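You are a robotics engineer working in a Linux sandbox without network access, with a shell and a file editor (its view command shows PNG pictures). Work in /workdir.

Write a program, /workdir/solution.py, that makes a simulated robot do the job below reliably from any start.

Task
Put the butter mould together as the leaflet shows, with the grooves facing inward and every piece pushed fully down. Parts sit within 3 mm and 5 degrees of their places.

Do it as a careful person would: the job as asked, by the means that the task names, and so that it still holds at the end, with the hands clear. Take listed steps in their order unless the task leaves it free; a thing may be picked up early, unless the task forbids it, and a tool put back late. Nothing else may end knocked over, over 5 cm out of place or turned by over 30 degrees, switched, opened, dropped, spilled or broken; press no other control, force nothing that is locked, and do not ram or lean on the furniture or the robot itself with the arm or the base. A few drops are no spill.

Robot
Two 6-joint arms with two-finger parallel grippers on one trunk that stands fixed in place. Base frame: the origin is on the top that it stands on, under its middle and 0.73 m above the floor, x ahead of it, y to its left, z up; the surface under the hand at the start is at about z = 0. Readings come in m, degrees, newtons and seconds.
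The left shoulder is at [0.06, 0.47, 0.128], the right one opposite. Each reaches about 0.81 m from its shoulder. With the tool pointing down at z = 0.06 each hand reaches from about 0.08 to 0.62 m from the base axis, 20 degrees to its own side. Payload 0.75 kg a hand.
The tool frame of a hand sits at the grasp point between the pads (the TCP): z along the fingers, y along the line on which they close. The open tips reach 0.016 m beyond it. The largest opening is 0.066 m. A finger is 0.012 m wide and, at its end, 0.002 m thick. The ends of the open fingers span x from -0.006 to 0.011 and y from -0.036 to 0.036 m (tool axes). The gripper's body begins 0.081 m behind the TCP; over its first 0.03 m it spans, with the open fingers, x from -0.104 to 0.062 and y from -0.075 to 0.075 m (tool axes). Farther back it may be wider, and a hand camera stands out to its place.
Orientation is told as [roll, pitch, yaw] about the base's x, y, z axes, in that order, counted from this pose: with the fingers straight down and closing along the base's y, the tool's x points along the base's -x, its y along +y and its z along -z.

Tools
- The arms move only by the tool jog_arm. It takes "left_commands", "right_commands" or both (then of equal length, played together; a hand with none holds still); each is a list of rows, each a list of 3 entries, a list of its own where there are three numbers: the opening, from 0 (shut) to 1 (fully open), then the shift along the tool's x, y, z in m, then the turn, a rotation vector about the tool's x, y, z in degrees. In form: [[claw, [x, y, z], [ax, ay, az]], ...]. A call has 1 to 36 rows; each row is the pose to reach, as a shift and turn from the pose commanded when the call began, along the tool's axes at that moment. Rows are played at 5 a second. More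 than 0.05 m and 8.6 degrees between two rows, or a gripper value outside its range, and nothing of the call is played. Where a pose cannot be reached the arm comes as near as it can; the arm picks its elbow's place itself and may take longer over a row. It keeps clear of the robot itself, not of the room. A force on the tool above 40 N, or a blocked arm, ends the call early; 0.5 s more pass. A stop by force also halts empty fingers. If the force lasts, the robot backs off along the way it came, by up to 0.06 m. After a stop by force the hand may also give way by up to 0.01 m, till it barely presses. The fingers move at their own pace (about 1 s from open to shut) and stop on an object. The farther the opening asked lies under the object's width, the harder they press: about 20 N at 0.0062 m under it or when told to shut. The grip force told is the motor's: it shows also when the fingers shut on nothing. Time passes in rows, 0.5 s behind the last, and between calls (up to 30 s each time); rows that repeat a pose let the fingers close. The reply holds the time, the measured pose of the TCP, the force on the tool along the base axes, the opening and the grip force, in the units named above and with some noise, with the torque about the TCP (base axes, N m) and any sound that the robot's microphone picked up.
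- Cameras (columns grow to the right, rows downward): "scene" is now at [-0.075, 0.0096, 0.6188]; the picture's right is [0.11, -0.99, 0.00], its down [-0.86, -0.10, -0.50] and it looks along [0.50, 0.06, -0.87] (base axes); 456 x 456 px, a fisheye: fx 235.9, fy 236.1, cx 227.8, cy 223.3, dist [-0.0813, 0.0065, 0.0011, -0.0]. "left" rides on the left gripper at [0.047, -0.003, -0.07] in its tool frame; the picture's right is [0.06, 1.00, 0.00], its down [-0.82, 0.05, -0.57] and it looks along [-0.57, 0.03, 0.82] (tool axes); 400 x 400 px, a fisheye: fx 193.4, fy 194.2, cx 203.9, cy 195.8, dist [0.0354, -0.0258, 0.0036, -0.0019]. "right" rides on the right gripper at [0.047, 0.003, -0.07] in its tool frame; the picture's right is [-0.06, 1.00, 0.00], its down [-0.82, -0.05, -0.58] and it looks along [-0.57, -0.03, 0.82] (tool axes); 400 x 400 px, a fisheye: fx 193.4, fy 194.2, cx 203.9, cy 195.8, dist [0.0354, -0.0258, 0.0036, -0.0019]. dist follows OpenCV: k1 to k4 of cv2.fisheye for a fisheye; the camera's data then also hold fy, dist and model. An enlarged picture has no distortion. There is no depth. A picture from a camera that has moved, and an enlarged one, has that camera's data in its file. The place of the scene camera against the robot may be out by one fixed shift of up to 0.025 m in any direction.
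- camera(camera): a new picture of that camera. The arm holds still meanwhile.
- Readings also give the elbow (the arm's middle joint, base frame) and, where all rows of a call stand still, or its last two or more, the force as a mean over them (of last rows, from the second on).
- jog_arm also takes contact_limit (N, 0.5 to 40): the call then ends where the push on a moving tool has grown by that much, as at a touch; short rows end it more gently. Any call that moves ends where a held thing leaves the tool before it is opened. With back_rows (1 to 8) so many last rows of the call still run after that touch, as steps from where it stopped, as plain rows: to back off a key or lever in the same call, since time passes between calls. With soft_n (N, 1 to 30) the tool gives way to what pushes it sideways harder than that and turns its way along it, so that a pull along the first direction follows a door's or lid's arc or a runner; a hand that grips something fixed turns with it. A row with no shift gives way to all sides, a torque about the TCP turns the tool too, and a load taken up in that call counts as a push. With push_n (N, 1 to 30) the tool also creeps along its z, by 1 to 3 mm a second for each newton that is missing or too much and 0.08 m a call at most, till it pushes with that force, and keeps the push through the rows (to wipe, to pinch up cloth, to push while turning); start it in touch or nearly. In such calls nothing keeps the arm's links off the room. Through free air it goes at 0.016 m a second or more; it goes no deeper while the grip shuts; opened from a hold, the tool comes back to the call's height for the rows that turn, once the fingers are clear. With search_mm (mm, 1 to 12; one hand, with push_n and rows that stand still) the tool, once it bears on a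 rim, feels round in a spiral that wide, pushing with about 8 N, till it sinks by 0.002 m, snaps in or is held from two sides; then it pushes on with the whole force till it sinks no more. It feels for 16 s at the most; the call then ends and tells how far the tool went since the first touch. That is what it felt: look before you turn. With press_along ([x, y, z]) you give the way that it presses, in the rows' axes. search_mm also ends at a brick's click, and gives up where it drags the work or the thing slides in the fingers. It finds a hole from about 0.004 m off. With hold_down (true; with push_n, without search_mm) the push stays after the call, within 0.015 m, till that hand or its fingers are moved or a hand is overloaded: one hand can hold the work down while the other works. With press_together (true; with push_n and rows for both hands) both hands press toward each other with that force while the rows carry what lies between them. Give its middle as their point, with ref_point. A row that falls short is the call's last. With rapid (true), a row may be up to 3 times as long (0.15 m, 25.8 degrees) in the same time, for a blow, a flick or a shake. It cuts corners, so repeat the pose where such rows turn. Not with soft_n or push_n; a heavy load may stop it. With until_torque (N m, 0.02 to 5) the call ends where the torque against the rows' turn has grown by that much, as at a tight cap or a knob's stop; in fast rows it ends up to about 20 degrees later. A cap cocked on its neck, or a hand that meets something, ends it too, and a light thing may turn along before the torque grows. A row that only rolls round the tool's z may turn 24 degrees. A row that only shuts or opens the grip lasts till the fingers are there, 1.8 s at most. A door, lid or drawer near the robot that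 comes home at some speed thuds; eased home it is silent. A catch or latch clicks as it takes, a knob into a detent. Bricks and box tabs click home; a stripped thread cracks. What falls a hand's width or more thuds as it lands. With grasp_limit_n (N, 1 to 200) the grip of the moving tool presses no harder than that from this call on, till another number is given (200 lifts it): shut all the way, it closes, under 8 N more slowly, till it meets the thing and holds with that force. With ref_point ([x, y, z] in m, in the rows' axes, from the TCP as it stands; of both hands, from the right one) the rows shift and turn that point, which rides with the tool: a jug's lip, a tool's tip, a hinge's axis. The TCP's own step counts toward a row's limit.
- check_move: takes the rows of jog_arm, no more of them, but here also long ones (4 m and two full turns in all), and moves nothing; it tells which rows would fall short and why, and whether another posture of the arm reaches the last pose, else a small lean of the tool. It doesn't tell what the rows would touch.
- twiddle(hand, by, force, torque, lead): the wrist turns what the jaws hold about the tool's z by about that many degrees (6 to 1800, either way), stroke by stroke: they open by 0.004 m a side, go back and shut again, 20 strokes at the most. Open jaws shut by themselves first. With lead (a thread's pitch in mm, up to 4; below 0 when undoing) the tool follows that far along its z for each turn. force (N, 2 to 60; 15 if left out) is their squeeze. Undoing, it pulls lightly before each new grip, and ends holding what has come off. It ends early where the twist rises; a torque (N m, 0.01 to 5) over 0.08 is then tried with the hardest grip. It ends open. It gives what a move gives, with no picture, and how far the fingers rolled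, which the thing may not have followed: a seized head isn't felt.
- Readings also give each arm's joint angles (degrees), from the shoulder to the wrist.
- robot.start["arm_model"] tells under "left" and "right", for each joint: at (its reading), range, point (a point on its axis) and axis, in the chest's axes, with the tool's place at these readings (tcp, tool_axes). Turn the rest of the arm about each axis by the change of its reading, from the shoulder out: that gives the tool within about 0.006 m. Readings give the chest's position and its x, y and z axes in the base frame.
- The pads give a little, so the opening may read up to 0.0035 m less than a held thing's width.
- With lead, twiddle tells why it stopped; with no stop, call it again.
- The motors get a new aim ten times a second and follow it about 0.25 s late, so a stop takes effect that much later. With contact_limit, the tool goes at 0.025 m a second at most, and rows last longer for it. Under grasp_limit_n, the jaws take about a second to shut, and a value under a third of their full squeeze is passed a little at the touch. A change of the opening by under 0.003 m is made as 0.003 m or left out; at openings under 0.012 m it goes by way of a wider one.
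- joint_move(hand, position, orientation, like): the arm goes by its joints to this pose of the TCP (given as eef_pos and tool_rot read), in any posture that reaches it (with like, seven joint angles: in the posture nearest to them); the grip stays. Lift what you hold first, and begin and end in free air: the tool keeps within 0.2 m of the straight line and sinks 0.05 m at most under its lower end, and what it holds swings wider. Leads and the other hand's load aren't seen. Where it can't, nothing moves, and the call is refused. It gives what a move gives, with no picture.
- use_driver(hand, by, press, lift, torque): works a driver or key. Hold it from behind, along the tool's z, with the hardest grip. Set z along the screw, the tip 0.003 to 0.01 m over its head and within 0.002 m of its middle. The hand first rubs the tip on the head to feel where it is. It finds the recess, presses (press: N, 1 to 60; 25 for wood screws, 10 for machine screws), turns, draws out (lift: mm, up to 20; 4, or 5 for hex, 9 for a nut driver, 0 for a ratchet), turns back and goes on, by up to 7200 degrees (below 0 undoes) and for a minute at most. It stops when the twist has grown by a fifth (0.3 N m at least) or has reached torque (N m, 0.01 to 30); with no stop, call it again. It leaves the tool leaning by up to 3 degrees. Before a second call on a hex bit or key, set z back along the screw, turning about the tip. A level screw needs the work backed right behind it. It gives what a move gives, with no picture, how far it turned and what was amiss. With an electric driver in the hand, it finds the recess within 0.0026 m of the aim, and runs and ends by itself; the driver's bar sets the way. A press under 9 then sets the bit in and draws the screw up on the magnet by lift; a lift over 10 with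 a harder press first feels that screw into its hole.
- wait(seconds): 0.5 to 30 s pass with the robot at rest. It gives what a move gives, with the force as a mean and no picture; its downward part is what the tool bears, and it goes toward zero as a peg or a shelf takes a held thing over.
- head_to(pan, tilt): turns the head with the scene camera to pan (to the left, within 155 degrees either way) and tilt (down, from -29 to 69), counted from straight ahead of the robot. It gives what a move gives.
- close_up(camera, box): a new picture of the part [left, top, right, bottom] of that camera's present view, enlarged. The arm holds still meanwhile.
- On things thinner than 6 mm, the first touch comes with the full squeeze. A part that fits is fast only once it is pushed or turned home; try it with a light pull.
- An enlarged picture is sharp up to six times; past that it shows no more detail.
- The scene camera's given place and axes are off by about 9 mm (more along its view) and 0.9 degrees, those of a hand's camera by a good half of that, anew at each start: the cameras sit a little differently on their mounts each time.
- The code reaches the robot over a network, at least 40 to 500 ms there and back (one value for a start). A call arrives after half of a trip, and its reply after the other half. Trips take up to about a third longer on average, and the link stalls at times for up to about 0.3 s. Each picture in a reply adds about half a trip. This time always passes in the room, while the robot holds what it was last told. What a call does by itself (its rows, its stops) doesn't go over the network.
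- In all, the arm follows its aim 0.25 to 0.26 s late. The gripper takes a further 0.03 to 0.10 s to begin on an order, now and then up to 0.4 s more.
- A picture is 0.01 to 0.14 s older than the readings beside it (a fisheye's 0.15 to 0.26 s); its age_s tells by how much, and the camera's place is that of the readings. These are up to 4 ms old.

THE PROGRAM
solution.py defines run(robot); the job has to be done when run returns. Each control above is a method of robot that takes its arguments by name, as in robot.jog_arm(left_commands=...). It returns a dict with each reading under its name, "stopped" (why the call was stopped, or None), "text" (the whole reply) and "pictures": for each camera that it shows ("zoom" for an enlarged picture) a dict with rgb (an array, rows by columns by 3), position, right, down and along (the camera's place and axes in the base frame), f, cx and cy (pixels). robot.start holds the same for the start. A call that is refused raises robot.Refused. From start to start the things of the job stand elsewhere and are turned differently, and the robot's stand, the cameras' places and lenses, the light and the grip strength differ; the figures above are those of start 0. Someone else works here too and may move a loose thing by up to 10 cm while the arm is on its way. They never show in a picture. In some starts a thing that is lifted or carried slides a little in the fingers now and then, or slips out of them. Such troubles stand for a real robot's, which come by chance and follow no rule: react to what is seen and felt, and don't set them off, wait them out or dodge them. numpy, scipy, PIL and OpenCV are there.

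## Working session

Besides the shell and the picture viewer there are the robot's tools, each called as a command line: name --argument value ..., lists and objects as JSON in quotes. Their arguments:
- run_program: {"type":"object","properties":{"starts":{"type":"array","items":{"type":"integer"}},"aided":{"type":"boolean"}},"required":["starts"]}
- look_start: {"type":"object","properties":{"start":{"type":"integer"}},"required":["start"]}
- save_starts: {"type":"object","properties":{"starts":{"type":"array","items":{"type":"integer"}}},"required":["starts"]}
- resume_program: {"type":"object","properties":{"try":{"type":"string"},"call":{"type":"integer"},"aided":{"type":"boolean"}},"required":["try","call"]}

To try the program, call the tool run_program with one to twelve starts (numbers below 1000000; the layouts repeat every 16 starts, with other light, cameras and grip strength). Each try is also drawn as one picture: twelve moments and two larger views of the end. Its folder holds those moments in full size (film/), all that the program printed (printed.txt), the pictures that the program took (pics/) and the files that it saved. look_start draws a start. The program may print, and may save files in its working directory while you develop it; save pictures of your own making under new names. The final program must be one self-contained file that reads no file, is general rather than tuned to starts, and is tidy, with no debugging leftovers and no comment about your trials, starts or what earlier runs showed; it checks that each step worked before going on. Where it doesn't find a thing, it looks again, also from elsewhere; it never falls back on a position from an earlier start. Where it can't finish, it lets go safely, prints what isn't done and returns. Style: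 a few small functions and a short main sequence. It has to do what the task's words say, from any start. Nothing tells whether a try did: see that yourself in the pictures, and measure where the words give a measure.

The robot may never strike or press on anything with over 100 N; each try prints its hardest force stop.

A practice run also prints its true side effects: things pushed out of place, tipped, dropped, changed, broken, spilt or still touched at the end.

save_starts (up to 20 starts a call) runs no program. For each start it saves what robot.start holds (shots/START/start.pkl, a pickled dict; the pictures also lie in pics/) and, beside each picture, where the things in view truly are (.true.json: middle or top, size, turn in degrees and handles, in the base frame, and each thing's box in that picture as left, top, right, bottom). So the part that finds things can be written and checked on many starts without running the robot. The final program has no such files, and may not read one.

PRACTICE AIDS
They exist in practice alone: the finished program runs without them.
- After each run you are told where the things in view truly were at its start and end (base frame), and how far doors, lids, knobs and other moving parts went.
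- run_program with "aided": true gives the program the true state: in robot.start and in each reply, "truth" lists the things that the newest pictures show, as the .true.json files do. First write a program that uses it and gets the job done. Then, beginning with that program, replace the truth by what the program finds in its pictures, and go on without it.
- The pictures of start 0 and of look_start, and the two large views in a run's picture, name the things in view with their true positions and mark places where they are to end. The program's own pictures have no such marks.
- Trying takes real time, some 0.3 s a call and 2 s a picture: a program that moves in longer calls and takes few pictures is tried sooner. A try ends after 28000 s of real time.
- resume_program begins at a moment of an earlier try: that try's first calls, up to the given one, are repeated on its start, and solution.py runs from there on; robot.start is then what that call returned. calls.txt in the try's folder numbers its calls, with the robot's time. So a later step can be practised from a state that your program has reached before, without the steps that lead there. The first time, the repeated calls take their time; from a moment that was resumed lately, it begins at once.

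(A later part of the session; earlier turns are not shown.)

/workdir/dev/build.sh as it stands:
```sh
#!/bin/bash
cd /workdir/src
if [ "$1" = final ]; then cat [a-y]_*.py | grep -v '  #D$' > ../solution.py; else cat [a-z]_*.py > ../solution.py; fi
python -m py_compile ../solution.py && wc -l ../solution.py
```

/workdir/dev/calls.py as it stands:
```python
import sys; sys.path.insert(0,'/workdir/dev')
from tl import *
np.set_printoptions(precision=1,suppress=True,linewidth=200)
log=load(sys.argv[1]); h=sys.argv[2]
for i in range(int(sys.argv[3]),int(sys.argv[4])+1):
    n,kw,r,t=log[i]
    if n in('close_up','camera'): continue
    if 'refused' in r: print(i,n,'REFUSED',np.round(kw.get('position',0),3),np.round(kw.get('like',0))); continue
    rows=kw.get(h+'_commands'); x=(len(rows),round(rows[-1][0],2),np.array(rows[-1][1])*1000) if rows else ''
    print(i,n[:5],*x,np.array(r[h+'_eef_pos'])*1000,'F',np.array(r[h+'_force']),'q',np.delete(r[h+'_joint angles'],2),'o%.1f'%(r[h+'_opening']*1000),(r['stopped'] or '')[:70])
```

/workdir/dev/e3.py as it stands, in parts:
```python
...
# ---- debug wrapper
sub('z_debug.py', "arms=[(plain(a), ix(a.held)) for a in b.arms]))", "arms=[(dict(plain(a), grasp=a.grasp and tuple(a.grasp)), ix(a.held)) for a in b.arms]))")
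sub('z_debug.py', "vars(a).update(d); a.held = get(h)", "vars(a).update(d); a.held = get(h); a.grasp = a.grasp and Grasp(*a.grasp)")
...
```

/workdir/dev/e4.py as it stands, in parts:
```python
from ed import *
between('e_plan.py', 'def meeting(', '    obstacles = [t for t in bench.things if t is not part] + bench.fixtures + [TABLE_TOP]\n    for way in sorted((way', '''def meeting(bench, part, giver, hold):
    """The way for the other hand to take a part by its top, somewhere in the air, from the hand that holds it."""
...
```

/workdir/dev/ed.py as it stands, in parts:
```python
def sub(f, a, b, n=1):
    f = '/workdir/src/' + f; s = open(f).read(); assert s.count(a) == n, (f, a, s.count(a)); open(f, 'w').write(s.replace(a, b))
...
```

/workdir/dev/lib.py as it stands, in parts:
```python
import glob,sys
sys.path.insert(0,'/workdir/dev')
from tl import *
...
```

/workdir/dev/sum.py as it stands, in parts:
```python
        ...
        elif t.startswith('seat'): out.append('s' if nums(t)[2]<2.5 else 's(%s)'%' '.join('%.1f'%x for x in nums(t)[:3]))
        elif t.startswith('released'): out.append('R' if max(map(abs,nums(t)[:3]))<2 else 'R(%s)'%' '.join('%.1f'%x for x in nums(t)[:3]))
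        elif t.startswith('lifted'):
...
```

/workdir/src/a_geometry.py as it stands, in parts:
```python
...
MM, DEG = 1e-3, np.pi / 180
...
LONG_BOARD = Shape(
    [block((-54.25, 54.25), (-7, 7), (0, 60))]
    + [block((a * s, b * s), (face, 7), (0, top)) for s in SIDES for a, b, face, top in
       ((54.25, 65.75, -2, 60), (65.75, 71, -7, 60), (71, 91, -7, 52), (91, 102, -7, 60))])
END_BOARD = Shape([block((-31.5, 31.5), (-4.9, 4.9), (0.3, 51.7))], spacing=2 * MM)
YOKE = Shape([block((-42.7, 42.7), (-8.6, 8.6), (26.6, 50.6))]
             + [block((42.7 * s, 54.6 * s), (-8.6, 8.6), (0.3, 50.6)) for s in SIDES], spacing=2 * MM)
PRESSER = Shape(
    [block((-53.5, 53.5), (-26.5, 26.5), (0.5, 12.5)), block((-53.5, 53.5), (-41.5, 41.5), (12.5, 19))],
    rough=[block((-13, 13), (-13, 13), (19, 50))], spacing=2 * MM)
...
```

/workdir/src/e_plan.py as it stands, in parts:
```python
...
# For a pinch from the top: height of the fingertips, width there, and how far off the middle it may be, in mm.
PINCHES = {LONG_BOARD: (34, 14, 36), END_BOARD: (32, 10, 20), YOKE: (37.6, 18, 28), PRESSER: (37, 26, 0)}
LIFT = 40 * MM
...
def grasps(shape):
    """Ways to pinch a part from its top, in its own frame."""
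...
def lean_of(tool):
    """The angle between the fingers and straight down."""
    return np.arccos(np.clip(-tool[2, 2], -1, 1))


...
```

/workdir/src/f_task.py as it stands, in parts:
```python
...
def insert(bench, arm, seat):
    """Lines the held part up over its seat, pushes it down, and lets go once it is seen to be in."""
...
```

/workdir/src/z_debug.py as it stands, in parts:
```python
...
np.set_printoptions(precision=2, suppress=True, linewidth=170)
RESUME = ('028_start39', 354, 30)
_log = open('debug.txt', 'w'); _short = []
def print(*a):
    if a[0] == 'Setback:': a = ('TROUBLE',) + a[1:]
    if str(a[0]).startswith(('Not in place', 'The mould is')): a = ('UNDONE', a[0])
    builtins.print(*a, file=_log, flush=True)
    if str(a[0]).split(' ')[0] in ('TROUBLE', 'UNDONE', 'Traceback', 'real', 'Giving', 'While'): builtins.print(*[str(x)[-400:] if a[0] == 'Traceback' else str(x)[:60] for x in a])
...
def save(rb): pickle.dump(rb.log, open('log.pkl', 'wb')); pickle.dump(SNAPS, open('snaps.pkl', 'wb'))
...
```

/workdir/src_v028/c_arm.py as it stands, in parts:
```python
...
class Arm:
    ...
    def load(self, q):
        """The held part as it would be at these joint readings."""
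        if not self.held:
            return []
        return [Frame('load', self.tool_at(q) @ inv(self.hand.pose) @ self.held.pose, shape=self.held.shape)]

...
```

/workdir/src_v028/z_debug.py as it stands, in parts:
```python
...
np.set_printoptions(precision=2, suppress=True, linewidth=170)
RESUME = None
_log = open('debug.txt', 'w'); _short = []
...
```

View /workdir/runs/029_start39/film.png

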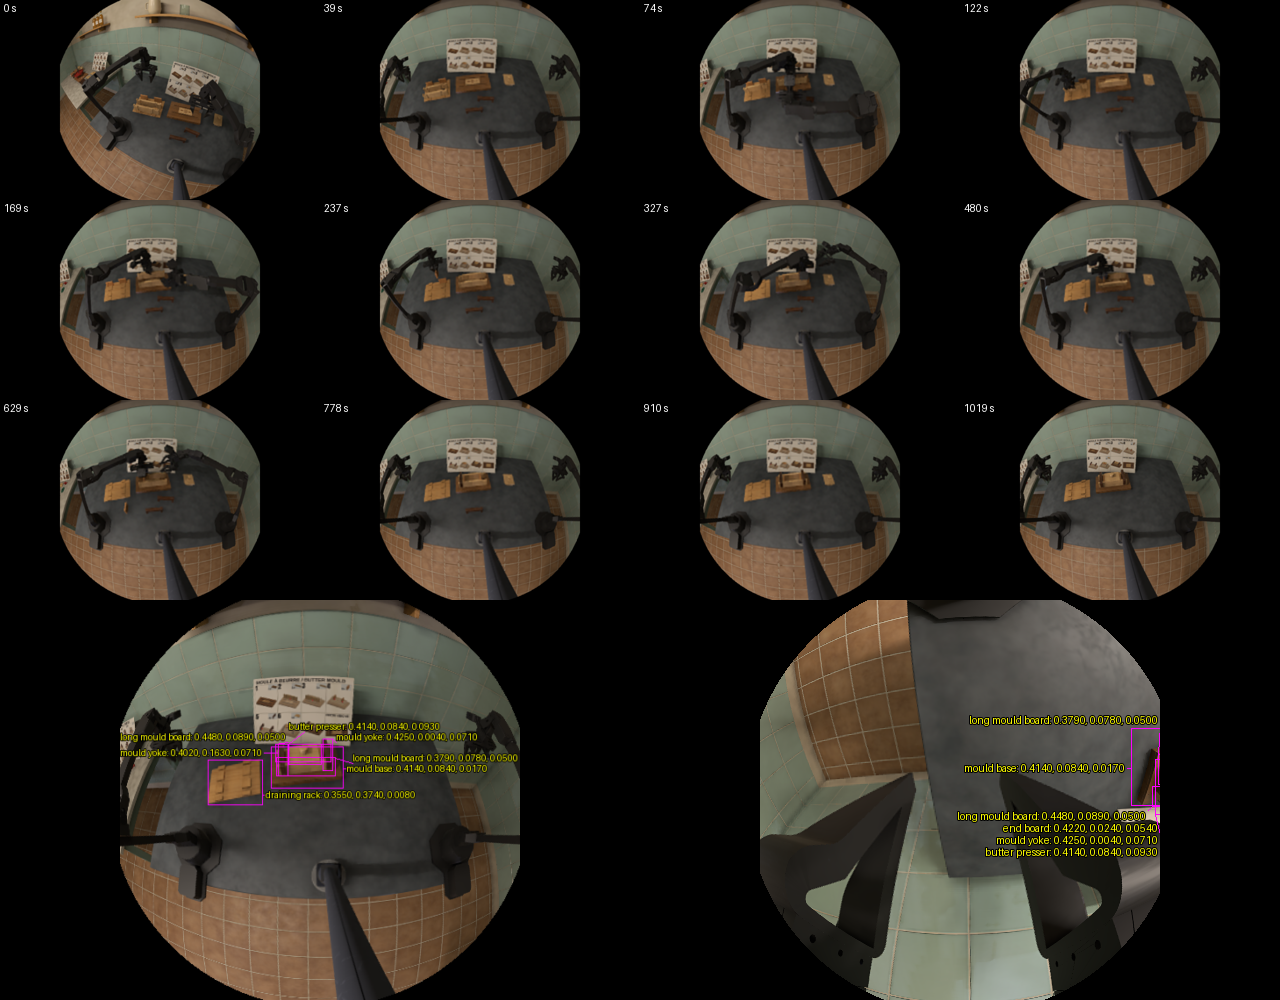

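```bash
cd /workdir && awk '/PLAN presser/{f=1} f' runs/029_start39/debug.txt | grep -v "arrive\|survey" | cut -c1-150 | head -40; cat > /tmp/st2.py <<'E'
import glob,re,numpy as np,collections
nums=lambda t:[float(x) for x in re.findall(r'-?\d+\.\d*',t)]
R=collections.defaultdict(list)
for d in sorted(glob.glob('/workdir/runs/02[0-9]_start*')):
    try: L=[l.strip() for l in open(d+'/debug.txt')]
    except: continue
    cur=None
    for t in L:
        if t.startswith('PLAN'):
            w=t.split(); cur=dict(name=w[1],tilt=int(w[w.index('tilt')+1]),fallen='fallen' in t,closed=False,slip=False,rot=0,run=d[-11:]); R[cur['name']].append(cur)
        elif cur and t.startswith('closed'): cur['closed']=nums(t)[0]
        elif cur and t.startswith('lifted') and not cur['rot']: cur['rot']=max(map(abs,nums(t)[4:]))
        elif cur and t.startswith('TROUBLE') and 'held thing' in t: cur['slip']=True
for k,v in R.items():
    by=collections.defaultdict(list)
    for c in v:
        if c['closed'] and not c['fallen']: by[round(c['tilt'],-1)].append(c)
    print(k,{t:(len(x),sum(c['slip'] for c in x),round(np.median([c['rot'] for c in x]),1),round(max([c['rot'] for c in x]),1)) for t,x in sorted(by.items())})
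print([(c['run'],c['tilt'],c['closed'],c['rot']) for c in R['presser'] if c['slip']])
E
python3 /tmp/st2.py
```

```text
PLAN presser right 2.32 tilt 30 [0.41 0.07 0.07]
    look 797: scene p 319/0.90 | right p 169/1.00  moved 
  pick [ -1.     0.47 -28.01   0.38  -0.23   0.23]
    look 802: scene p 314/0.91 | right p 149/1.00  moved 
  pick [-1.19  0.06  0.48 -0.42 -0.24  0.29]
  closed 0.0283 32.8 [-0.2   1.01  0.41 -0.01 -0.03  0.02]
  lifted 1.0 [-1.98  0.07  1.06  0.33 -1.28 -0.89]
  [stopped] 812 stopped (right hand): the held thing left the tool; the commanded pose is now the measured one
TROUBLE right arm stopped: stopped (right hand): the held thing left the tool; the commanded pose is now the measured one
stock 812
HUNT 820 presser
    guesses scene 11 s [455.0, -216.0, 2.0, -1.0, 1.0, 4.0] [455.0, -217.0, 2.0, -1.0, 1.0, 4.0]
IDENT 824 True [ 458. -218.   -1.] [-0.  0.  4.] bottom -0.0 scene p 314/0.78 | right p 236/0.97 merit 0.63
PLAN presser right 2.4 tilt 30 [0.42 0.07 0.07]
    look 827: scene p 239/0.83 | right p 179/1.00  moved 
  pick [ -8.69   0.93 -32.94   0.04  -0.09   0.01]
    look 832: scene p 195/0.79 | right p 146/1.00  moved 
  pick [ 2.17  0.13  2.78 -0.09  0.04  0.09]
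  closed 0.0283 32.9 [ 2.24  0.77  0.89 -0.44  0.12 -0.27]
  lifted 1.0 [-15.67   0.35  22.96   2.28   6.01  -2.9 ]
  [stopped] 841 stopped (right hand): the held thing left the tool; the commanded pose is now the measured one
TROUBLE right arm stopped: stopped (right hand): the held thing left the tool; the commanded pose is now the measured one
stock 841
HUNT 849 presser
    guesses scene 11 s [452.0, -218.0, 4.0, -1.0, 1.0, 7.0] [452.0, -218.0, 4.0, -2.0, 1.0, 7.0]
IDENT 853 True [ 456. -220.   -1.] [0. 0. 8.] bottom -0.0 scene p 314/0.75 | right p 294/0.96 merit 0.67
PLAN presser right 2.24 tilt 30 [0.42 0.07 0.07]
    look 856: scene p 224/0.81 | right p 311/0.92  moved 
  pick [  5.65   2.43 -32.12   0.52   0.31  -0.03]
    look 861: scene p 228/0.83 | right p 266/0.93  moved 
  pick [-0.27 -2.    1.84 -0.27  0.58  0.04]
  closed 0.0283 33.2 [-0.32 -0.89  0.25 -0.25  0.64  0.06]
  lifted 0.9385245901639344 [-0.7  -0.01  0.24  0.5  -0.88 -0.33]
    look 874: scene b 411/0.87 y 230/0.87 y 248/0.92 e 61/0.90 e 66/0.79 l 104/0.84 l 194/0.89 p 193/0.98 | right b 108/0.95 y 87/0.90 y 68/0.97 e 118
  hover [-1.8   0.1  21.    0.19  1.61 -0.84] goal [-0.07  0.07  0.   -0.   -0.   -0.  ]
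    look 884: scene b 360/0.87 y 193/0.83 y 249/0.90 e 42/0.90 e 86/0.93 l 85/0.86 l 149/0.86 p 192/0.92 | right b 109/0.96 y 78/0.92 y 65/0.98 e 116/
  hover [-0.54 -0.08 -0.53  0.33 -0.3  -0.56] goal [-0.41 -0.14  0.    0.    0.    0.  ]
  down [-1.24  0.28  1.24  0.26  0.1  -0.15] 0.0
  down [ 0.07 -0.64  1.06 -0.36 -0.82 -0.14] 3.2
  down [ 0.24 -0.7   0.98 -0.45 -0.99 -0.13] 4.2
long {0: (41, 3, np.float64(0.7), 3.1), 10: (32, 2, np.float64(0.9), 4.1), 20: (1, 0, np.float64(0.5), 0.5), 30: (5, 1, np.float64(0.5), 1.1)}
end {0: (56, 0, np.float64(1.0), 11.1), 10: (7, 0, np.float64(1.5), 4.9), 20: (8, 0, np.float64(2.0), 3.4)}
yoke {0: (32, 1, np.float64(1.6), 6.9), 10: (14, 0, np.float64(1.4), 4.8), 20: (14, 1, np.float64(1.1), 3.5), 30: (1, 0, np.float64(2.0), 2.0)}
presser {0: (12, 1, np.float64(0.4), 2.9), 10: (7, 0, np.float64(0.5), 1.5), 20: (6, 1, np.float64(0.8), 1.8), 30: (5, 2, np.float64(0.9), 6.0)}
[('027_start28', 0, 0.0284, 2.86), ('028_start35', 20, 0.0284, 0), ('029_start39', 30, 0.0283, 1.28), ('029_start39', 30, 0.0283, 6.01)]
```

```bash
cd /workdir && python3 dev/calls.py 029_start39 right 803 813; python3 dev/calls.py 029_start39 right 833 842; python3 dev/calls.py 028_start35 right 474 482; python3 - <<'E'
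import pickle,numpy as np
from PIL import Image
log=pickle.load(open('/workdir/runs/029_start39/log.pkl','rb'))
ims=[]
for n in list(range(803,812))+list(range(833,842))+list(range(875,890)):
    if log[n] and log[n][0]=='close_up' and log[n][1]['camera']!='scene': ims.append((n,log[n][1]['camera'],log[n][2]['pictures']['zoom']['rgb']))
print([(n,c) for n,c,_ in ims])
ims=[np.array(Image.fromarray(i).resize((500,500))) for _,_,i in ims][:6]
while len(ims)<6: ims.append(ims[0]*0)
Image.fromarray(np.vstack([np.hstack(ims[:3]),np.hstack(ims[3:])])).save('/tmp/a.png')
E
```

```text
803 wait [ 471.9 -227.9   73.8] F [0.5 1.9 3.2] q [18.  31.2 80.2 31.7 77.1 68.3] o43.7 
806 jog_a 7 0.67 [ 2.7 -0.8 27.6] [ 464.4 -217.    52.2] F [0.9 0.1 1.7] q [19.6 32.4 82.6 32.4 73.5 67.5] o43.7 
807 jog_a 2 0.67 [ 1.7  5.4 -3.6] [ 465.5 -215.8   51.6] F [-7.7 -1.7 -0.3] q [19.6 32.7 82.3 32.6 73.6 67.5] o43.7 
808 jog_a 2 0.0 [0. 0. 0.] [ 466.  -215.5   51.9] F [-6.3 -2.3  1. ] q [19.6 32.8 81.9 32.6 73.9 67.5] o28.3 
809 joint [ 466.1 -215.6   52.3] F [-5.6 -1.7 -0.5] q [19.6 32.8 81.9 32.6 73.9 67.5] o28.3 
810 jog_a 5 0.0 [ 23.2   3.  -38.8] [ 466.1 -215.    86.1] F [ 0.8  1.  -3.3] q [19.6 30.9 78.5 32.  79.3 70.9] o29.4 
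812 joint [ 466.1 -215.1   87.1] F [-5.  -2.2 -0.1] q [19.6 30.9 78.3 32.  79.5 70.9] o0.0 stopped (right hand): the held thing left the tool; the commanded pose
813 wait [ 465.9 -215.1   87.2] F [-4.2 -2.3 -1.9] q [19.6 30.9 78.3 32.  79.6 71. ] o0.0 
833 wait [ 443.7 -193.4   67.8] F [-0.3 -0.2  1.4] q [ 47.2  31.9  79.4 -28.5  78.4 -69. ] o43.9 
836 jog_a 6 0.67 [ 0.4  0.2 23.1] [ 450.6 -202.5   49.4] F [-0.1  1.4  2.7] q [ 45.8  32.9  81.4 -29.   75.1 -68.8] o43.9 
837 jog_a 2 0.0 [-0.  0.  0.] [ 450.  -203.8   47.1] F [-2.5 -1.3  3.4] q [ 45.8  33.2  81.4 -29.1  75.3 -68.7] o28.3 
838 joint [ 449.7 -204.2   47.2] F [-3.5 -4.6 -0.5] q [ 45.8  33.2  81.4 -29.1  75.4 -68.7] o28.3 
839 jog_a 5 0.0 [ 21.3  -1.4 -39.9] [ 450.4 -203.2   81.9] F [ 0.5  0.5 -4.5] q [ 45.8  31.   78.  -28.4  80.6 -71.6] o25.0 
841 joint [ 450.4 -203.1   82.2] F [-1.9 -1.6 -0.4] q [ 45.8  31.   78.  -28.4  80.7 -71.6] o0.0 stopped (right hand): the held thing left the tool; the commanded pose
842 wait [ 450.4 -203.1   82.2] F [-1.3 -1.2 -0.8] q [ 45.8  31.   78.  -28.4  80.7 -71.6] o0.0 
474 joint [ 348.2 -285.3   69.7] F [0.6 1.2 3.6] q [ 23.3   0.6 123.3  21.2  50.2  95.9] o44.0 
475 wait [ 348.1 -285.5   69.2] F [1.1 1.  3.6] q [ 23.3   0.7 123.4  21.3  50.2  95.8] o44.0 
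478 jog_a 6 0.67 [ 3.2 -2.4 23.8] [ 347.6 -278.1   47.9] F [ 1.5 -0.5  3.8] q [ 24.5   3.6 124.7  22.9  45.8  94.5] o44.0 
479 jog_a 2 0.0 [ 0. -0. -0.] [ 347.  -277.9   47.1] F [ 2.1 -1.   5.1] q [ 24.6   3.6 124.8  22.7  45.7  94.5] o28.4 
480 joint [ 347.  -277.9   47.1] F [0.9 0.5 0.1] q [ 24.6   3.6 124.8  22.7  45.6  94.5] o28.4 
481 jog_a 5 0.0 [ 14.5   4.7 -41.9] [ 345.3 -277.9   85.6] F [ 1.1 -0.2 -1.3] q [ 24.6  -0.9 121.6  20.5  53.   98.2] o0.0 stopped in row 5 (right hand): the held thing left the tool; the comma
482 wait [ 345.3 -277.9   85.6] F [ 0.3 -1.   0. ] q [ 24.6  -0.9 121.6  20.5  53.   98.3] o0.0 
[(805, 'right'), (811, 'right'), (835, 'right'), (840, 'right'), (877, 'right'), (878, 'left'), (887, 'right'), (888, 'left')]
```

View /tmp/a.png

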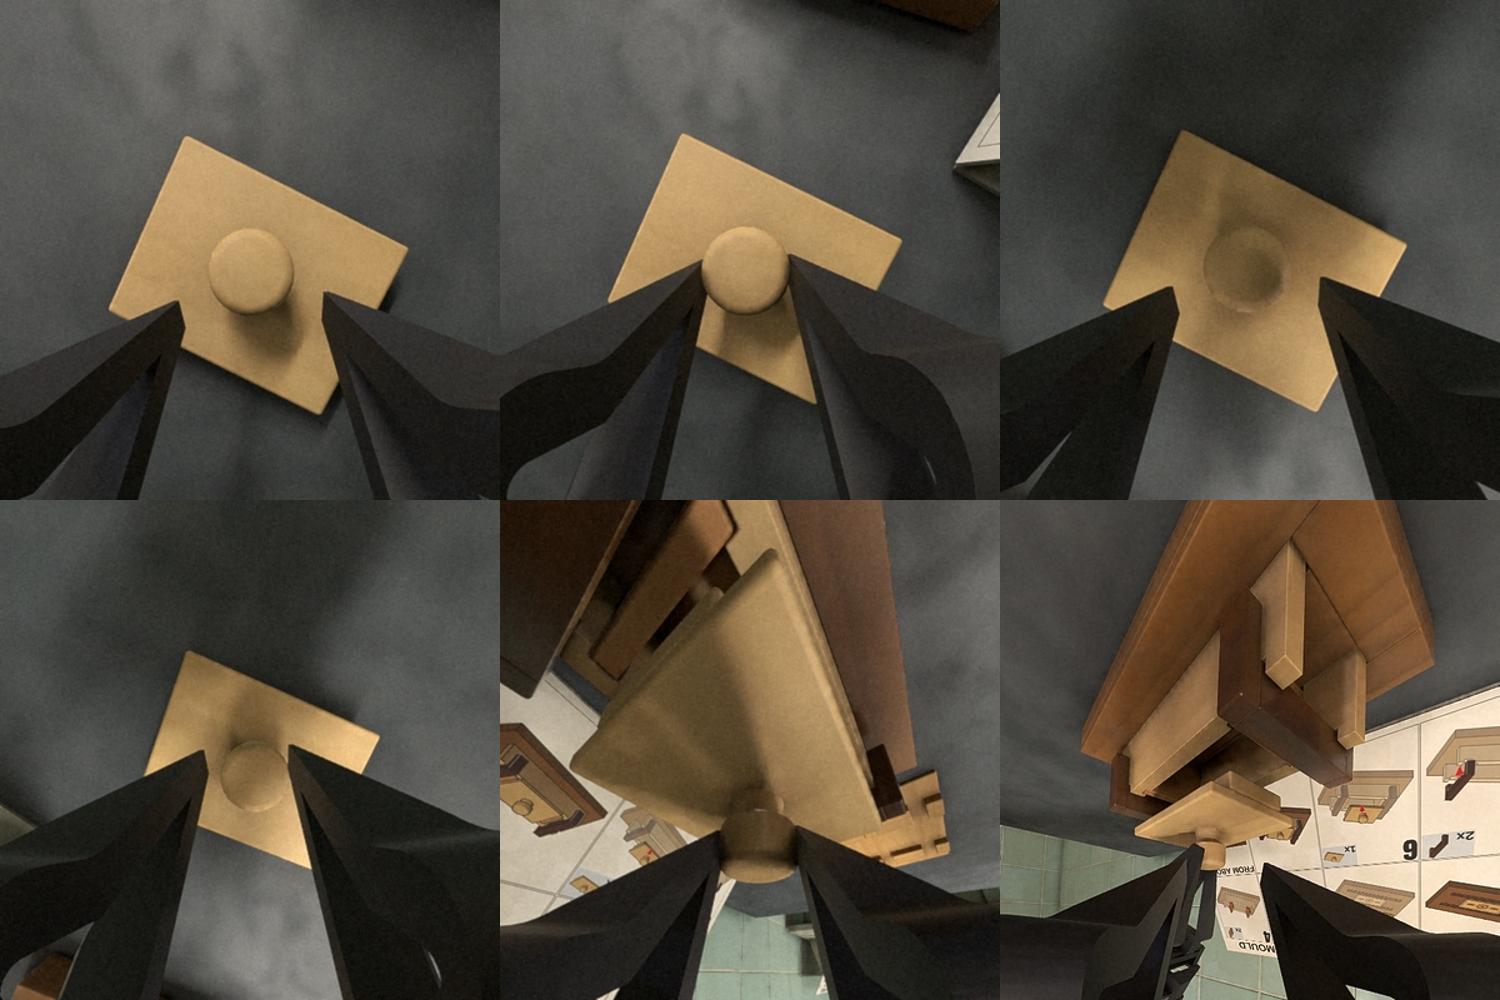

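```bash
cd /workdir && cat > /tmp/st3.py <<'E'
import glob,pickle,re
for d in sorted(glob.glob('/workdir/runs/02[1-9]_start*')):
    try: L=[l.strip() for l in open(d+'/debug.txt')]
    except: continue
    ev=[]; name=None
    for t in L:
        if t.startswith('PLAN'): name=t.split()[1]
        if t.startswith('[stopped]') and 'held thing' in t: ev.append((int(t.split()[1]),'left' if 'left hand' in t else 'right',name))
    if not ev: continue
    log=pickle.load(open(d+'/log.pkl','rb'))
    for n,h,name in ev:
        k=n; out=[]
        while k>0 and log[k] and len(out)<6:
            r=log[k][2]
            if h+'_opening' in r and log[k][0] in('jog_arm','joint_move','wait'): out.append('%s%.1f/%.0f/z%.0f'%(log[k][0][:3],r[h+'_opening']*1e3,r[h+'_grip_force'],r[h+'_eef_pos'][2]*1e3))
            k-=1
        print(d[-11:],name,*out[::-1])
E
python3 /tmp/st3.py
```

```text
021_start18 long wai31.9/0/z84 jog31.9/0/z51 jog13.4/21/z49 joi13.4/21/z49 jog13.4/21/z87 joi0.0/16/z155
021_start22 long wai32.1/0/z88 jog32.1/0/z55 jog13.3/32/z54 joi13.3/33/z54 jog14.3/0/z92 joi0.0/25/z94
021_start22 yoke wai42.3/0/z42 jog42.3/0/z20 jog23.0/34/z20 joi23.0/33/z20 jog22.8/33/z58 joi0.0/26/z130
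022_start17 long jog32.1/0/z56 jog32.1/0/z56 jog32.1/0/z56 jog13.2/33/z55 joi13.2/33/z55 jog0.0/26/z93
022_start21 long jog32.0/0/z55 jog13.1/33/z55 joi13.1/33/z55 jog13.1/33/z94 joi13.1/33/z162 joi0.0/26/z188
027_start28 long wai32.2/0/z89 jog32.2/0/z55 jog32.2/0/z55 jog13.2/33/z55 joi13.2/33/z55 jog0.0/24/z94
027_start28 yoke joi36.0/0/z69 wai36.0/0/z69 jog36.0/0/z49 jog16.8/34/z48 joi16.8/33/z48 jog0.0/26/z88
027_start28 presser wai43.8/0/z71 jog43.8/0/z53 jog28.4/33/z50 joi28.4/33/z50 jog26.0/0/z83 joi0.0/24/z83
028_start35 presser joi44.0/0/z70 wai44.0/0/z69 jog44.0/0/z48 jog28.4/24/z47 joi28.4/24/z47 jog0.0/16/z86
028_start39 yoke jog35.9/0/z55 jog16.9/33/z55 joi16.9/33/z55 jog16.9/33/z94 joi16.9/34/z123 joi0.0/25/z173
028_start39 yoke wai16.9/33/z192 joi16.9/33/z191 joi16.9/33/z191 joi16.6/33/z216 joi16.6/33/z240 joi0.0/26/z211
029_start39 presser jog43.7/0/z52 jog43.7/0/z52 jog28.3/33/z52 joi28.3/33/z52 jog29.4/0/z86 joi0.0/25/z87
029_start39 presser wai43.9/0/z68 jog43.9/0/z49 jog28.3/33/z47 joi28.3/33/z47 jog25.0/0/z82 joi0.0/26/z82
```

```bash
cd /workdir && python3 - <<'E'
import sys; sys.path.insert(0,'/workdir/dev')
from ed import *
sub('e_plan.py','PRESSER: (37, 26, 0)','PRESSER: (33, 26, 0)')
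sub('z_debug.py',"RESUME = ('028_start39', 354, 30)",'RESUME = None')
E
dev/build.sh; export OMP_NUM_THREADS=1; python3 dev/smoke.py 027_start26 60; cd dev; python3 -c "
from lib import *
import collections
for s in (PRESSER,YOKE,END_BOARD,LONG_BOARD): print(sorted(collections.Counter(round(lean_of(g.tool)/DEG) for g in grasps(s)).items()))"
```

```text
1773 ../solution.py
real 11 s, cpu 11 s, calls 60
replayed to 59
[(0, 12), (10, 24), (20, 24), (30, 24), (40, 24), (50, 24), (60, 24)]
[(0, 6), (10, 12), (20, 12), (30, 12), (40, 12), (50, 12), (60, 12)]
[(0, 6), (10, 12), (20, 12), (30, 12), (40, 12), (50, 12), (60, 12)]
[(0, 6), (10, 12), (20, 12), (30, 12), (40, 10), (50, 6), (60, 4)]
```

run_program --starts '[42,43,44,45,46,47,48,49]'

```text
start 42: the program ran to its end; ended at 520 s after 466 calls; force stops 0; side effects: none; picture: runs/030_start42/film.png
truly, at the start (base frame, m): mould base middle [0.236, 0.035, 0.017], turned 38.0 degrees; long mould board middle [0.406, 0.369, 0.036], turned -88.0 degrees; end board middle [0.468, 0.311, 0.032], turned -88.0 degrees; mould yoke middle [0.246, -0.196, 0.026], turned -83.0 degrees; long mould board middle [0.346, 0.366, 0.036], turned -88.0 degrees; end board middle [0.464, 0.431, 0.032], turned -88.0 degrees; mould yoke middle [0.444, 0.035, 0.026], turned 155.0 degrees; butter presser middle [0.535, -0.281, 0.025], turned -92.0 degrees; draining rack middle [0.406, 0.369, 0.008], turned -88.0 degrees; leaflet middle [0.625, 0.043, 0.133], turned -91.0 degrees
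truly, at the end (base frame, m): mould base middle [0.236, 0.035, 0.017], turned 38.0 degrees; long mould board middle [0.257, 0.007, 0.05], turned -142.0 degrees; end board middle [0.188, -0.003, 0.054], turned -52.0 degrees; mould yoke middle [0.172, -0.015, 0.071], turned 38.0 degrees; long mould board middle [0.215, 0.062, 0.05], turned 38.0 degrees; end board middle [0.283, 0.071, 0.054], turned 128.0 degrees; mould yoke middle [0.3, 0.083, 0.071], turned -142.0 degrees; butter presser middle [0.235, 0.033, 0.093], turned 38.0 degrees; draining rack middle [0.405, 0.369, 0.008], turned -88.0 degrees
UNDONE The mould is put together.
real 509 s, cpu 83 s, calls 467

start 43: the program ran to its end; ended at 693 s after 582 calls; force stops 0; side effects: none; picture: runs/030_start43/film.png
truly, at the start (base frame, m): mould base middle [0.253, 0.053, 0.017], turned -16.0 degrees; long mould board middle [0.318, 0.38, 0.036], turned -60.0 degrees; end board middle [0.4, 0.358, 0.032], turned -60.0 degrees; mould yoke middle [0.13, -0.118, 0.026], turned -48.0 degrees; long mould board middle [0.266, 0.35, 0.036], turned -60.0 degrees; end board middle [0.34, 0.462, 0.032], turned -60.0 degrees; mould yoke middle [0.369, -0.144, 0.026], turned -153.0 degrees; butter presser middle [0.351, -0.28, 0.025], turned -11.0 degrees; draining rack middle [0.318, 0.38, 0.008], turned -60.0 degrees; leaflet middle [0.618, 0.143, 0.133], turned -97.0 degrees
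truly, at the end (base frame, m): mould base middle [0.253, 0.053, 0.017], turned -16.0 degrees; long mould board middle [0.243, 0.02, 0.05], turned 164.0 degrees; end board middle [0.31, 0.037, 0.054], turned -106.0 degrees; mould yoke middle [0.175, 0.074, 0.071], turned -16.0 degrees; long mould board middle [0.262, 0.086, 0.05], turned -16.0 degrees; end board middle [0.195, 0.069, 0.054], turned -106.0 degrees; mould yoke middle [0.331, 0.031, 0.071], turned 164.0 degrees; butter presser middle [0.253, 0.054, 0.093], turned 164.0 degrees; draining rack middle [0.318, 0.38, 0.008], turned -60.0 degrees
TROUBLE right arm stopped: stopped in row 5 (right hand): the held t
UNDONE The mould is put together.
real 656 s, cpu 112 s, calls 583

start 44: the program ran to its end; ended at 541 s after 538 calls; force stops 0; side effects: none; picture: runs/030_start44/film.png
truly, at the start (base frame, m): mould base middle [0.216, 0.031, 0.017], turned -14.0 degrees; long mould board middle [0.309, 0.344, 0.036], turned -76.0 degrees; end board middle [0.381, 0.3, 0.032], turned -76.0 degrees; mould yoke middle [0.234, -0.121, 0.026], turned 88.0 degrees; long mould board middle [0.25, 0.329, 0.036], turned -76.0 degrees; end board middle [0.352, 0.416, 0.032], turned -76.0 degrees; mould yoke middle [0.194, -0.279, 0.026], turned -12.0 degrees; butter presser middle [0.515, -0.224, 0.025], turned -64.0 degrees; draining rack middle [0.309, 0.344, 0.008], turned -76.0 degrees; leaflet middle [0.552, 0.127, 0.133], turned -89.0 degrees
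truly, at the end (base frame, m): mould base middle [0.216, 0.031, 0.017], turned -14.0 degrees; long mould board middle [0.208, -0.002, 0.05], turned 166.0 degrees; end board middle [0.274, 0.017, 0.054], turned -104.0 degrees; mould yoke middle [0.138, 0.051, 0.071], turned 165.0 degrees; long mould board middle [0.225, 0.065, 0.05], turned -14.0 degrees; end board middle [0.158, 0.046, 0.054], turned -105.0 degrees; mould yoke middle [0.295, 0.011, 0.071], turned -15.0 degrees; butter presser middle [0.217, 0.032, 0.093], turned -14.0 degrees; draining rack middle [0.308, 0.343, 0.008], turned -76.0 degrees
UNDONE The mould is put together.
real 569 s, cpu 99 s, calls 539

start 45: the program ran to its end; ended at 681 s after 530 calls; force stops 0; side effects: none; picture: runs/030_start45/film.png
truly, at the start (base frame, m): mould base middle [0.3, 0.026, 0.017], turned 3.0 degrees; long mould board middle [0.255, 0.308, 0.036], turned -112.0 degrees; end board middle [0.289, 0.23, 0.032], turned -112.0 degrees; mould yoke middle [0.149, -0.174, 0.026], turned -52.0 degrees; long mould board middle [0.2, 0.331, 0.036], turned -112.0 degrees; end board middle [0.334, 0.342, 0.032], turned -112.0 degrees; mould yoke middle [0.305, -0.199, 0.026], turned -30.0 degrees; butter presser middle [0.4, -0.344, 0.025], turned 173.0 degrees; draining rack middle [0.255, 0.308, 0.008], turned -112.0 degrees; leaflet middle [0.595, 0.005, 0.133], turned -92.0 degrees
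truly, at the end (base frame, m): mould base middle [0.3, 0.026, 0.017], turned 3.0 degrees; long mould board middle [0.302, -0.008, 0.05], turned -177.0 degrees; end board middle [0.36, 0.03, 0.054], turned -87.0 degrees; mould yoke middle [0.22, 0.023, 0.071], turned 3.0 degrees; long mould board middle [0.299, 0.061, 0.05], turned 3.0 degrees; end board middle [0.24, 0.024, 0.054], turned 93.0 degrees; mould yoke middle [0.382, 0.032, 0.071], turned -177.0 degrees; butter presser middle [0.301, 0.026, 0.093], turned -177.0 degrees; draining rack middle [0.255, 0.309, 0.008], turned -112.0 degrees
TROUBLE the presser is not where it was expected
UNDONE The mould is put together.
real 619 s, cpu 96 s, calls 531

start 46: the program ran to its end; ended at 742 s after 565 calls; force stops 0; side effects: none; picture: runs/030_start46/film.png
truly, at the start (base frame, m): mould base middle [0.302, -0.046, 0.017], turned -103.0 degrees; long mould board middle [0.352, 0.243, 0.036], turned -89.0 degrees; end board middle [0.413, 0.184, 0.032], turned -89.0 degrees; mould yoke middle [0.135, -0.131, 0.026], turned -134.0 degrees; long mould board middle [0.292, 0.242, 0.036], turned -89.0 degrees; end board middle [0.41, 0.304, 0.032], turned -89.0 degrees; mould yoke middle [0.174, -0.355, 0.026], turned 30.0 degrees; butter presser middle [0.488, -0.346, 0.025], turned 4.0 degrees; draining rack middle [0.352, 0.243, 0.008], turned -89.0 degrees; leaflet middle [0.606, -0.047, 0.133], turned -87.0 degrees
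truly, at the end (base frame, m): mould base middle [0.302, -0.046, 0.017], turned -103.0 degrees; long mould board middle [0.336, -0.054, 0.05], turned -103.0 degrees; end board middle [0.289, -0.106, 0.054], turned -13.0 degrees; mould yoke middle [0.321, 0.032, 0.071], turned -103.0 degrees; long mould board middle [0.268, -0.039, 0.05], turned 77.0 degrees; end board middle [0.316, 0.012, 0.054], turned -13.0 degrees; mould yoke middle [0.284, -0.126, 0.071], turned -102.0 degrees; butter presser middle [0.303, -0.048, 0.093], turned 78.0 degrees; draining rack middle [0.352, 0.243, 0.008], turned -89.0 degrees
TROUBLE the presser is not where it was expected
UNDONE The mould is put together.
real 682 s, cpu 104 s, calls 566

start 47: the program ran to its end; ended at 831 s after 565 calls; force stops 0; side effects: none; picture: runs/030_start47/film.png
truly, at the start (base frame, m): mould base middle [0.339, -0.059, 0.017], turned -30.0 degrees; long mould board middle [0.24, 0.287, 0.036], turned -72.0 degrees; end board middle [0.315, 0.248, 0.032], turned -72.0 degrees; mould yoke middle [0.368, -0.305, 0.026], turned 2.0 degrees; long mould board middle [0.183, 0.268, 0.036], turned -72.0 degrees; end board middle [0.278, 0.362, 0.032], turned -72.0 degrees; mould yoke middle [0.253, -0.414, 0.026], turned -147.0 degrees; butter presser middle [0.55, -0.3, 0.025], turned -19.0 degrees; draining rack middle [0.24, 0.287, 0.008], turned -72.0 degrees; leaflet middle [0.643, 0.028, 0.133], turned -84.0 degrees
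truly, at the end (base frame, m): mould base middle [0.34, -0.059, 0.017], turned -30.0 degrees; long mould board middle [0.323, -0.089, 0.05], turned 151.0 degrees; end board middle [0.392, -0.089, 0.054], turned 61.0 degrees; mould yoke middle [0.41, -0.099, 0.071], turned 151.0 degrees; long mould board middle [0.356, -0.029, 0.05], turned -29.0 degrees; end board middle [0.287, -0.029, 0.054], turned -119.0 degrees; mould yoke middle [0.27, -0.019, 0.071], turned 151.0 degrees; butter presser middle [0.34, -0.058, 0.093], turned -29.0 degrees; draining rack middle [0.24, 0.287, 0.008], turned -72.0 degrees
TROUBLE left arm stopped: stopped (left hand): the held thing left t
TROUBLE the presser is not where it was expected
UNDONE The mould is put together.
real 712 s, cpu 108 s, calls 566

start 48: the program ran to its end; ended at 608 s after 523 calls; force stops 0; side effects: none; picture: runs/030_start48/film.png
truly, at the start (base frame, m): mould base middle [0.247, 0.038, 0.017], turned -171.0 degrees; long mould board middle [0.251, 0.33, 0.036], turned -110.0 degrees; end board middle [0.286, 0.253, 0.032], turned -110.0 degrees; mould yoke middle [0.473, -0.059, 0.026], turned 139.0 degrees; long mould board middle [0.194, 0.35, 0.036], turned -110.0 degrees; end board middle [0.328, 0.365, 0.032], turned -110.0 degrees; mould yoke middle [0.118, -0.127, 0.026], turned -17.0 degrees; butter presser middle [0.396, -0.207, 0.025], turned 45.0 degrees; draining rack middle [0.251, 0.33, 0.008], turned -110.0 degrees; leaflet middle [0.649, 0.13, 0.133], turned -92.0 degrees
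truly, at the end (base frame, m): mould base middle [0.247, 0.038, 0.017], turned -171.0 degrees; long mould board middle [0.252, 0.004, 0.05], turned -171.0 degrees; end board middle [0.306, 0.047, 0.054], turned 99.0 degrees; mould yoke middle [0.327, 0.051, 0.071], turned -172.0 degrees; long mould board middle [0.242, 0.072, 0.05], turned 9.0 degrees; end board middle [0.187, 0.029, 0.054], turned 99.0 degrees; mould yoke middle [0.167, 0.027, 0.071], turned 8.0 degrees; butter presser middle [0.247, 0.038, 0.093], turned 8.0 degrees; draining rack middle [0.249, 0.33, 0.008], turned -110.0 degrees
TROUBLE something is in the way of the right hand
UNDONE The mould is put together.
real 583 s, cpu 89 s, calls 524

start 49: the program ran to its end; ended at 523 s after 487 calls; force stops 0; side effects: none; picture: runs/030_start49/film.png
truly, at the start (base frame, m): mould base middle [0.264, 0.068, 0.017], turned -89.0 degrees; long mould board middle [0.334, 0.364, 0.036], turned -64.0 degrees; end board middle [0.415, 0.337, 0.032], turned -64.0 degrees; mould yoke middle [0.425, -0.076, 0.026], turned 62.0 degrees; long mould board middle [0.28, 0.338, 0.036], turned -64.0 degrees; end board middle [0.362, 0.445, 0.032], turned -64.0 degrees; mould yoke middle [0.19, -0.112, 0.026], turned -92.0 degrees; butter presser middle [0.301, -0.224, 0.025], turned 41.0 degrees; draining rack middle [0.334, 0.364, 0.008], turned -64.0 degrees
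truly, at the end (base frame, m): mould base middle [0.264, 0.068, 0.017], turned -89.0 degrees; long mould board middle [0.299, 0.069, 0.05], turned -89.0 degrees; end board middle [0.266, 0.008, 0.054], turned 1.0 degrees; mould yoke middle [0.266, -0.013, 0.071], turned 91.0 degrees; long mould board middle [0.23, 0.067, 0.05], turned 91.0 degrees; end board middle [0.264, 0.128, 0.054], turned 1.0 degrees; mould yoke middle [0.263, 0.149, 0.071], turned -89.0 degrees; butter presser middle [0.266, 0.068, 0.093], turned -89.0 degrees; draining rack middle [0.334, 0.364, 0.008], turned -64.0 degrees
UNDONE The mould is put together.
real 521 s, cpu 85 s, calls 488
```

```bash
cd /workdir && python3 dev/sum.py 030; ls runs/030_start42 runs/030_start42/film | grep -v jpg; cat runs/030_start42/printed.txt; for s in 42 43 44 45 46 47 48 49; do echo $s; grep -h "released" runs/030_start$s/debug.txt | awk '{printf "%s | ", $0}' | sed 's/  */ /g; s/released//g' | cut -c1-330; echo; done
```

```text
030_start42 |Ll0 ppLhhsR |Ll0 ppLhhsR |El0 ppLhhsR |El0 ppLhhsR |Yr0 ppLhhsR |Yl10 ppLhhsR |Pr10 ppLhhsR UNDONE The mould is put together.
030_start43 |Ll0 ppLhhs(-2.1 -0.0 3.9) hhs(2.7 0.1 3.9) hsR |Ll0 ppLhhs(-2.3 -0.1 4.6) hsR |El0 ppLhhsR |El0 ppLhhsR |Yr10 ppLhhs(-1.2 0.2 7.1) hs(-0.8 1.6 7.7) hsR |Yr10 pp !right arm stopped: stopped in row 5 (right hand): th! 
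   HUNT@442 {455 True [ 360 -151 -0] [ 0 0 -74] bottom -0.0 scene y 303/0.88 | right y 304/0.90 merit 1.07} |Yr10 ppLhhsR(0.8 2.5 -1.8) |Pr10 ppLhhsR UNDONE The mould is put together.
030_start44 |Ll0 ppLhhsR |Ll0 ppLhhsR |El0 pp L4/0.9 hhsR |El0 ppLhhsR |Yr10 ppLhhs(-1.9 0.8 6.5) hs(-2.2 0.2 6.9) hs(-2.2 0.5 7.1) hs(-2.5 0.4 7.2) hhsR |Yr10 ppLhhsR |Pr10 ppLhhsR UNDONE The mould is put together.
030_start45 |Ll0 ppLhhs(-2.5 -0.9 4.6) hsR |Ll0 pp L5/1.0 hhsR |El0 pp L5/0.9 hhsR |El10 ppLhhsR |Yr10 ppLhhsR |Yr20 ppLhhsR(-0.2 2.2 -0.8) |Pr10 !the presser is not where it was expected! 
   HUNT@458 {472 True [ 397 -289 -1] [ -0 -0 171] bottom -0.0 scene p 315/0.86 | right p 236/1.00 merit 0.72} |Pr10 ppLhhsR UNDONE The mould is put together.
030_start46 |Ll10 ppLhhs(-3.2 -0.2 4.2) hhsR(-0.3 2.9 0.0) |Ll10 ppLhhsR |El0 ppLhsR |El0(relay) ppLL |Er0 ppLhhsR(0.2 -2.2 -0.1) |Yr0 pp L5/1.0 hhsR |Yl20 ppLhhsR |Pr0 !the presser is not where it was expected! 
   HUNT@486 {499 True [ 433 -402 -1] [0 0 3] bottom -0.0 scene p 314/0.94 | right p 235/1.00 merit 0.80} |Pr0 ppLhhsR UNDONE The mould is put together.
030_start47 |Ll10 ppLhhsR |Ll20 pp L19/0.5 !left arm stopped: stopped (left hand): the held thin! 
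   HUNT@110 {126 True [233 292 6] [ 0 -0 -71] bottom 6.3 scene l 425/0.84 | left l 391/0.89 merit 0.66} |Ll20 ppLhhsR |El10 ppLhhsR |El0(relay) ppLL |Er0 ppLhhsR |Yr0 pp L9/1.0 hhsR |Yr0 pp L4/1.0 hhsR |Pr0 !the presser is not where it was expected! 
   HUNT@489 {503 True [ 513 -351 -0] [ -0 0 161] bottom -0.0 scene p 320/1.00 | right p 237/0.99 merit 0.87} |Pr0 ppLhhsR UNDONE The mould is put together.
030_start48 |Ll0 ppLhhsR |Ll0 ppLhhsR |El0 ppLhhsR |El0 ppLhhs(-1.6 2.4 52.4) hsR |Yr0 pp L5/1.0 hhsR |Yr20 ppLhhsR |Pr10 ppLh !something is in the way of the right hand! L |Pr10 hhsR UNDONE The mould is put together.
030_start49 |Ll0 ppLhhsR |Ll0 ppLhhsR |El0 ppLhhsR |El0 ppLhhsR |Yr0 pp L8/1.0 hhsR |Yl30 pp L6/1.0 hhsR |Pr10 ppLhhsR UNDONE The mould is put together.
runs/030_start42:
calls.txt
debug.txt
film
film.png
log.pkl
pics
printed.txt
snaps.pkl
solution.py

runs/030_start42/film:
00_0s.png
01_20s.png
02_44s.png
03_79s.png
04_104s.png
05_130s.png
06_166s.png
07_207s.png
08_256s.png
09_352s.png
10_438s.png
11_520s.png
UNDONE The mould is put together.
real 509 s, cpu 83 s, calls 467
42
  [ 0.22 -1.14 -0.45 -1.5 -0.08 0.07] |  [ 0.2 -0.35 0.13 0.26 0.14 0.05] |  [ 0.93 -0.69 0.06 -1.25 -0.25 0.12] |  [-0.74 0.42 0.13 1.7 -0.17 0.47] |  [ 0.21 -0.94 -0.69 -0.35 0.35 -0.17] |  [-0.19 0.53 -0.99 0.98 0.15 0.41] |  [ 1.66 0.31 0.55 1.14 -0.28 0.26] | 

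43
  [-0.73 -0.25 -0.2 -0.03 -0.25 -0.07] |  [ 0.62 0.34 0.48 -0.26 0.29 0.01] |  [-0.49 -0.65 0.33 0.5 0.72 0.13] |  [ 0.97 -0.7 0.22 0.46 -0.73 0.06] |  [ 1.09 0.15 -0.83 -0.47 -0.43 -1.79] |  [ 0.81 2.49 -1.76 2.25 -0.48 -0.2 ] |  [ 0.19 -0.97 0.68 0.38 -0.02 -0.36] | 

44
  [-0.72 -0.05 -0.02 0.21 -0.01 -0.09] |  [ 0.06 0.07 0.18 -0.19 0.07 -0.14] |  [-0.16 -0.81 0.01 0.67 -0.23 1.08] |  [ 0.7 -0.45 0.39 0.64 -0.83 0.96] |  [ 0.15 0.1 -0.65 -0.17 0.14 -1.15] |  [ 0.39 1.72 -0.76 2.09 -0.63 -1.33] |  [ 0.24 1.21 0.27 -0.93 0.29 -0.47] | 

45
  [-0.87 0.67 0.16 -0.06 -0.15 -0.09] |  [ 1.16 0.63 0.2 0.28 0.22 -0.42] |  [ 0.37 1.45 -0.38 -0.06 -0.2 0.17] |  [ 0.42 -0.13 1.38 0.12 0.78 0.02] |  [ 0.3 0.01 -0.66 0.36 0.19 -0.29] |  [-0.23 2.23 -0.84 1.59 0.36 0.09] |  [ 0.38 0.38 0.33 0.5 -0.02 -0.26] | 

46
  [-0.33 2.89 0.03 1.66 0.15 0.04] |  [ 0.63 0.31 0.02 0.28 0.01 -0.16] |  [-0.56 -0.37 0.08 -0.01 0.09 0.03] |  [ 0.19 -2.23 -0.1 -1.17 0.34 -0.36] |  [-0.58 1.29 -0.96 0.79 -0.5 0.29] |  [ 0.54 -0.78 -0.79 0.06 0.59 -0.24] |  [-1.48 -0.06 0.14 -0.5 -0.23 0.37] | 

47
  [-0.57 -0.64 -0.12 -0.15 -0.11 -0.22] |  [-0.41 -0.36 0.41 -0.94 -0.05 0.2 ] |  [ 0.83 -0.99 0.11 0.78 -0.06 0.69] |  [-0.04 0.15 0.45 -0.56 -0.32 1.46] |  [-0.41 -1.03 -1.51 -0.76 0.61 0.23] |  [-0.75 -0.95 -0.96 -1.58 0.64 -0.2 ] |  [-0.03 -0.43 0.57 0.34 0.16 0.22] | 

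48
  [-0.58 -0.08 0.2 0.39 0.03 0.04] |  [ 0.56 0.14 0.34 -0.09 0.03 0.25] |  [ 0.08 0.44 0.62 0.48 -0.56 0. ] |  [-1.14 0.64 0.14 0.12 1.51 -0.2 ] |  [-1.09 0.39 -0.74 -0.36 -0.08 0.08] |  [ 0.07 1.53 -0.99 1.63 0.09 -0.3 ] |  [ 1.09 0.44 0.27 0.87 0.07 -0.36] | 

49
  [ 0.36 -0.4 0.22 -0.25 0.16 -0.02] |  [ 0.43 -0.21 0.09 0.23 0.04 -0.22] |  [-0.89 0.7 0.03 0.06 0.45 -0.34] |  [-1.02 -0.13 0.22 -0.27 -0.12 -0.52] |  [ 0.02 -0.82 -1.22 -0.46 -0.01 -0.37] |  [-0.86 1.14 -0.57 0.45 -0.14 -0.89] |  [-0.3 -0.6 0.09 -0.46 0.13 -0.14] | 
```

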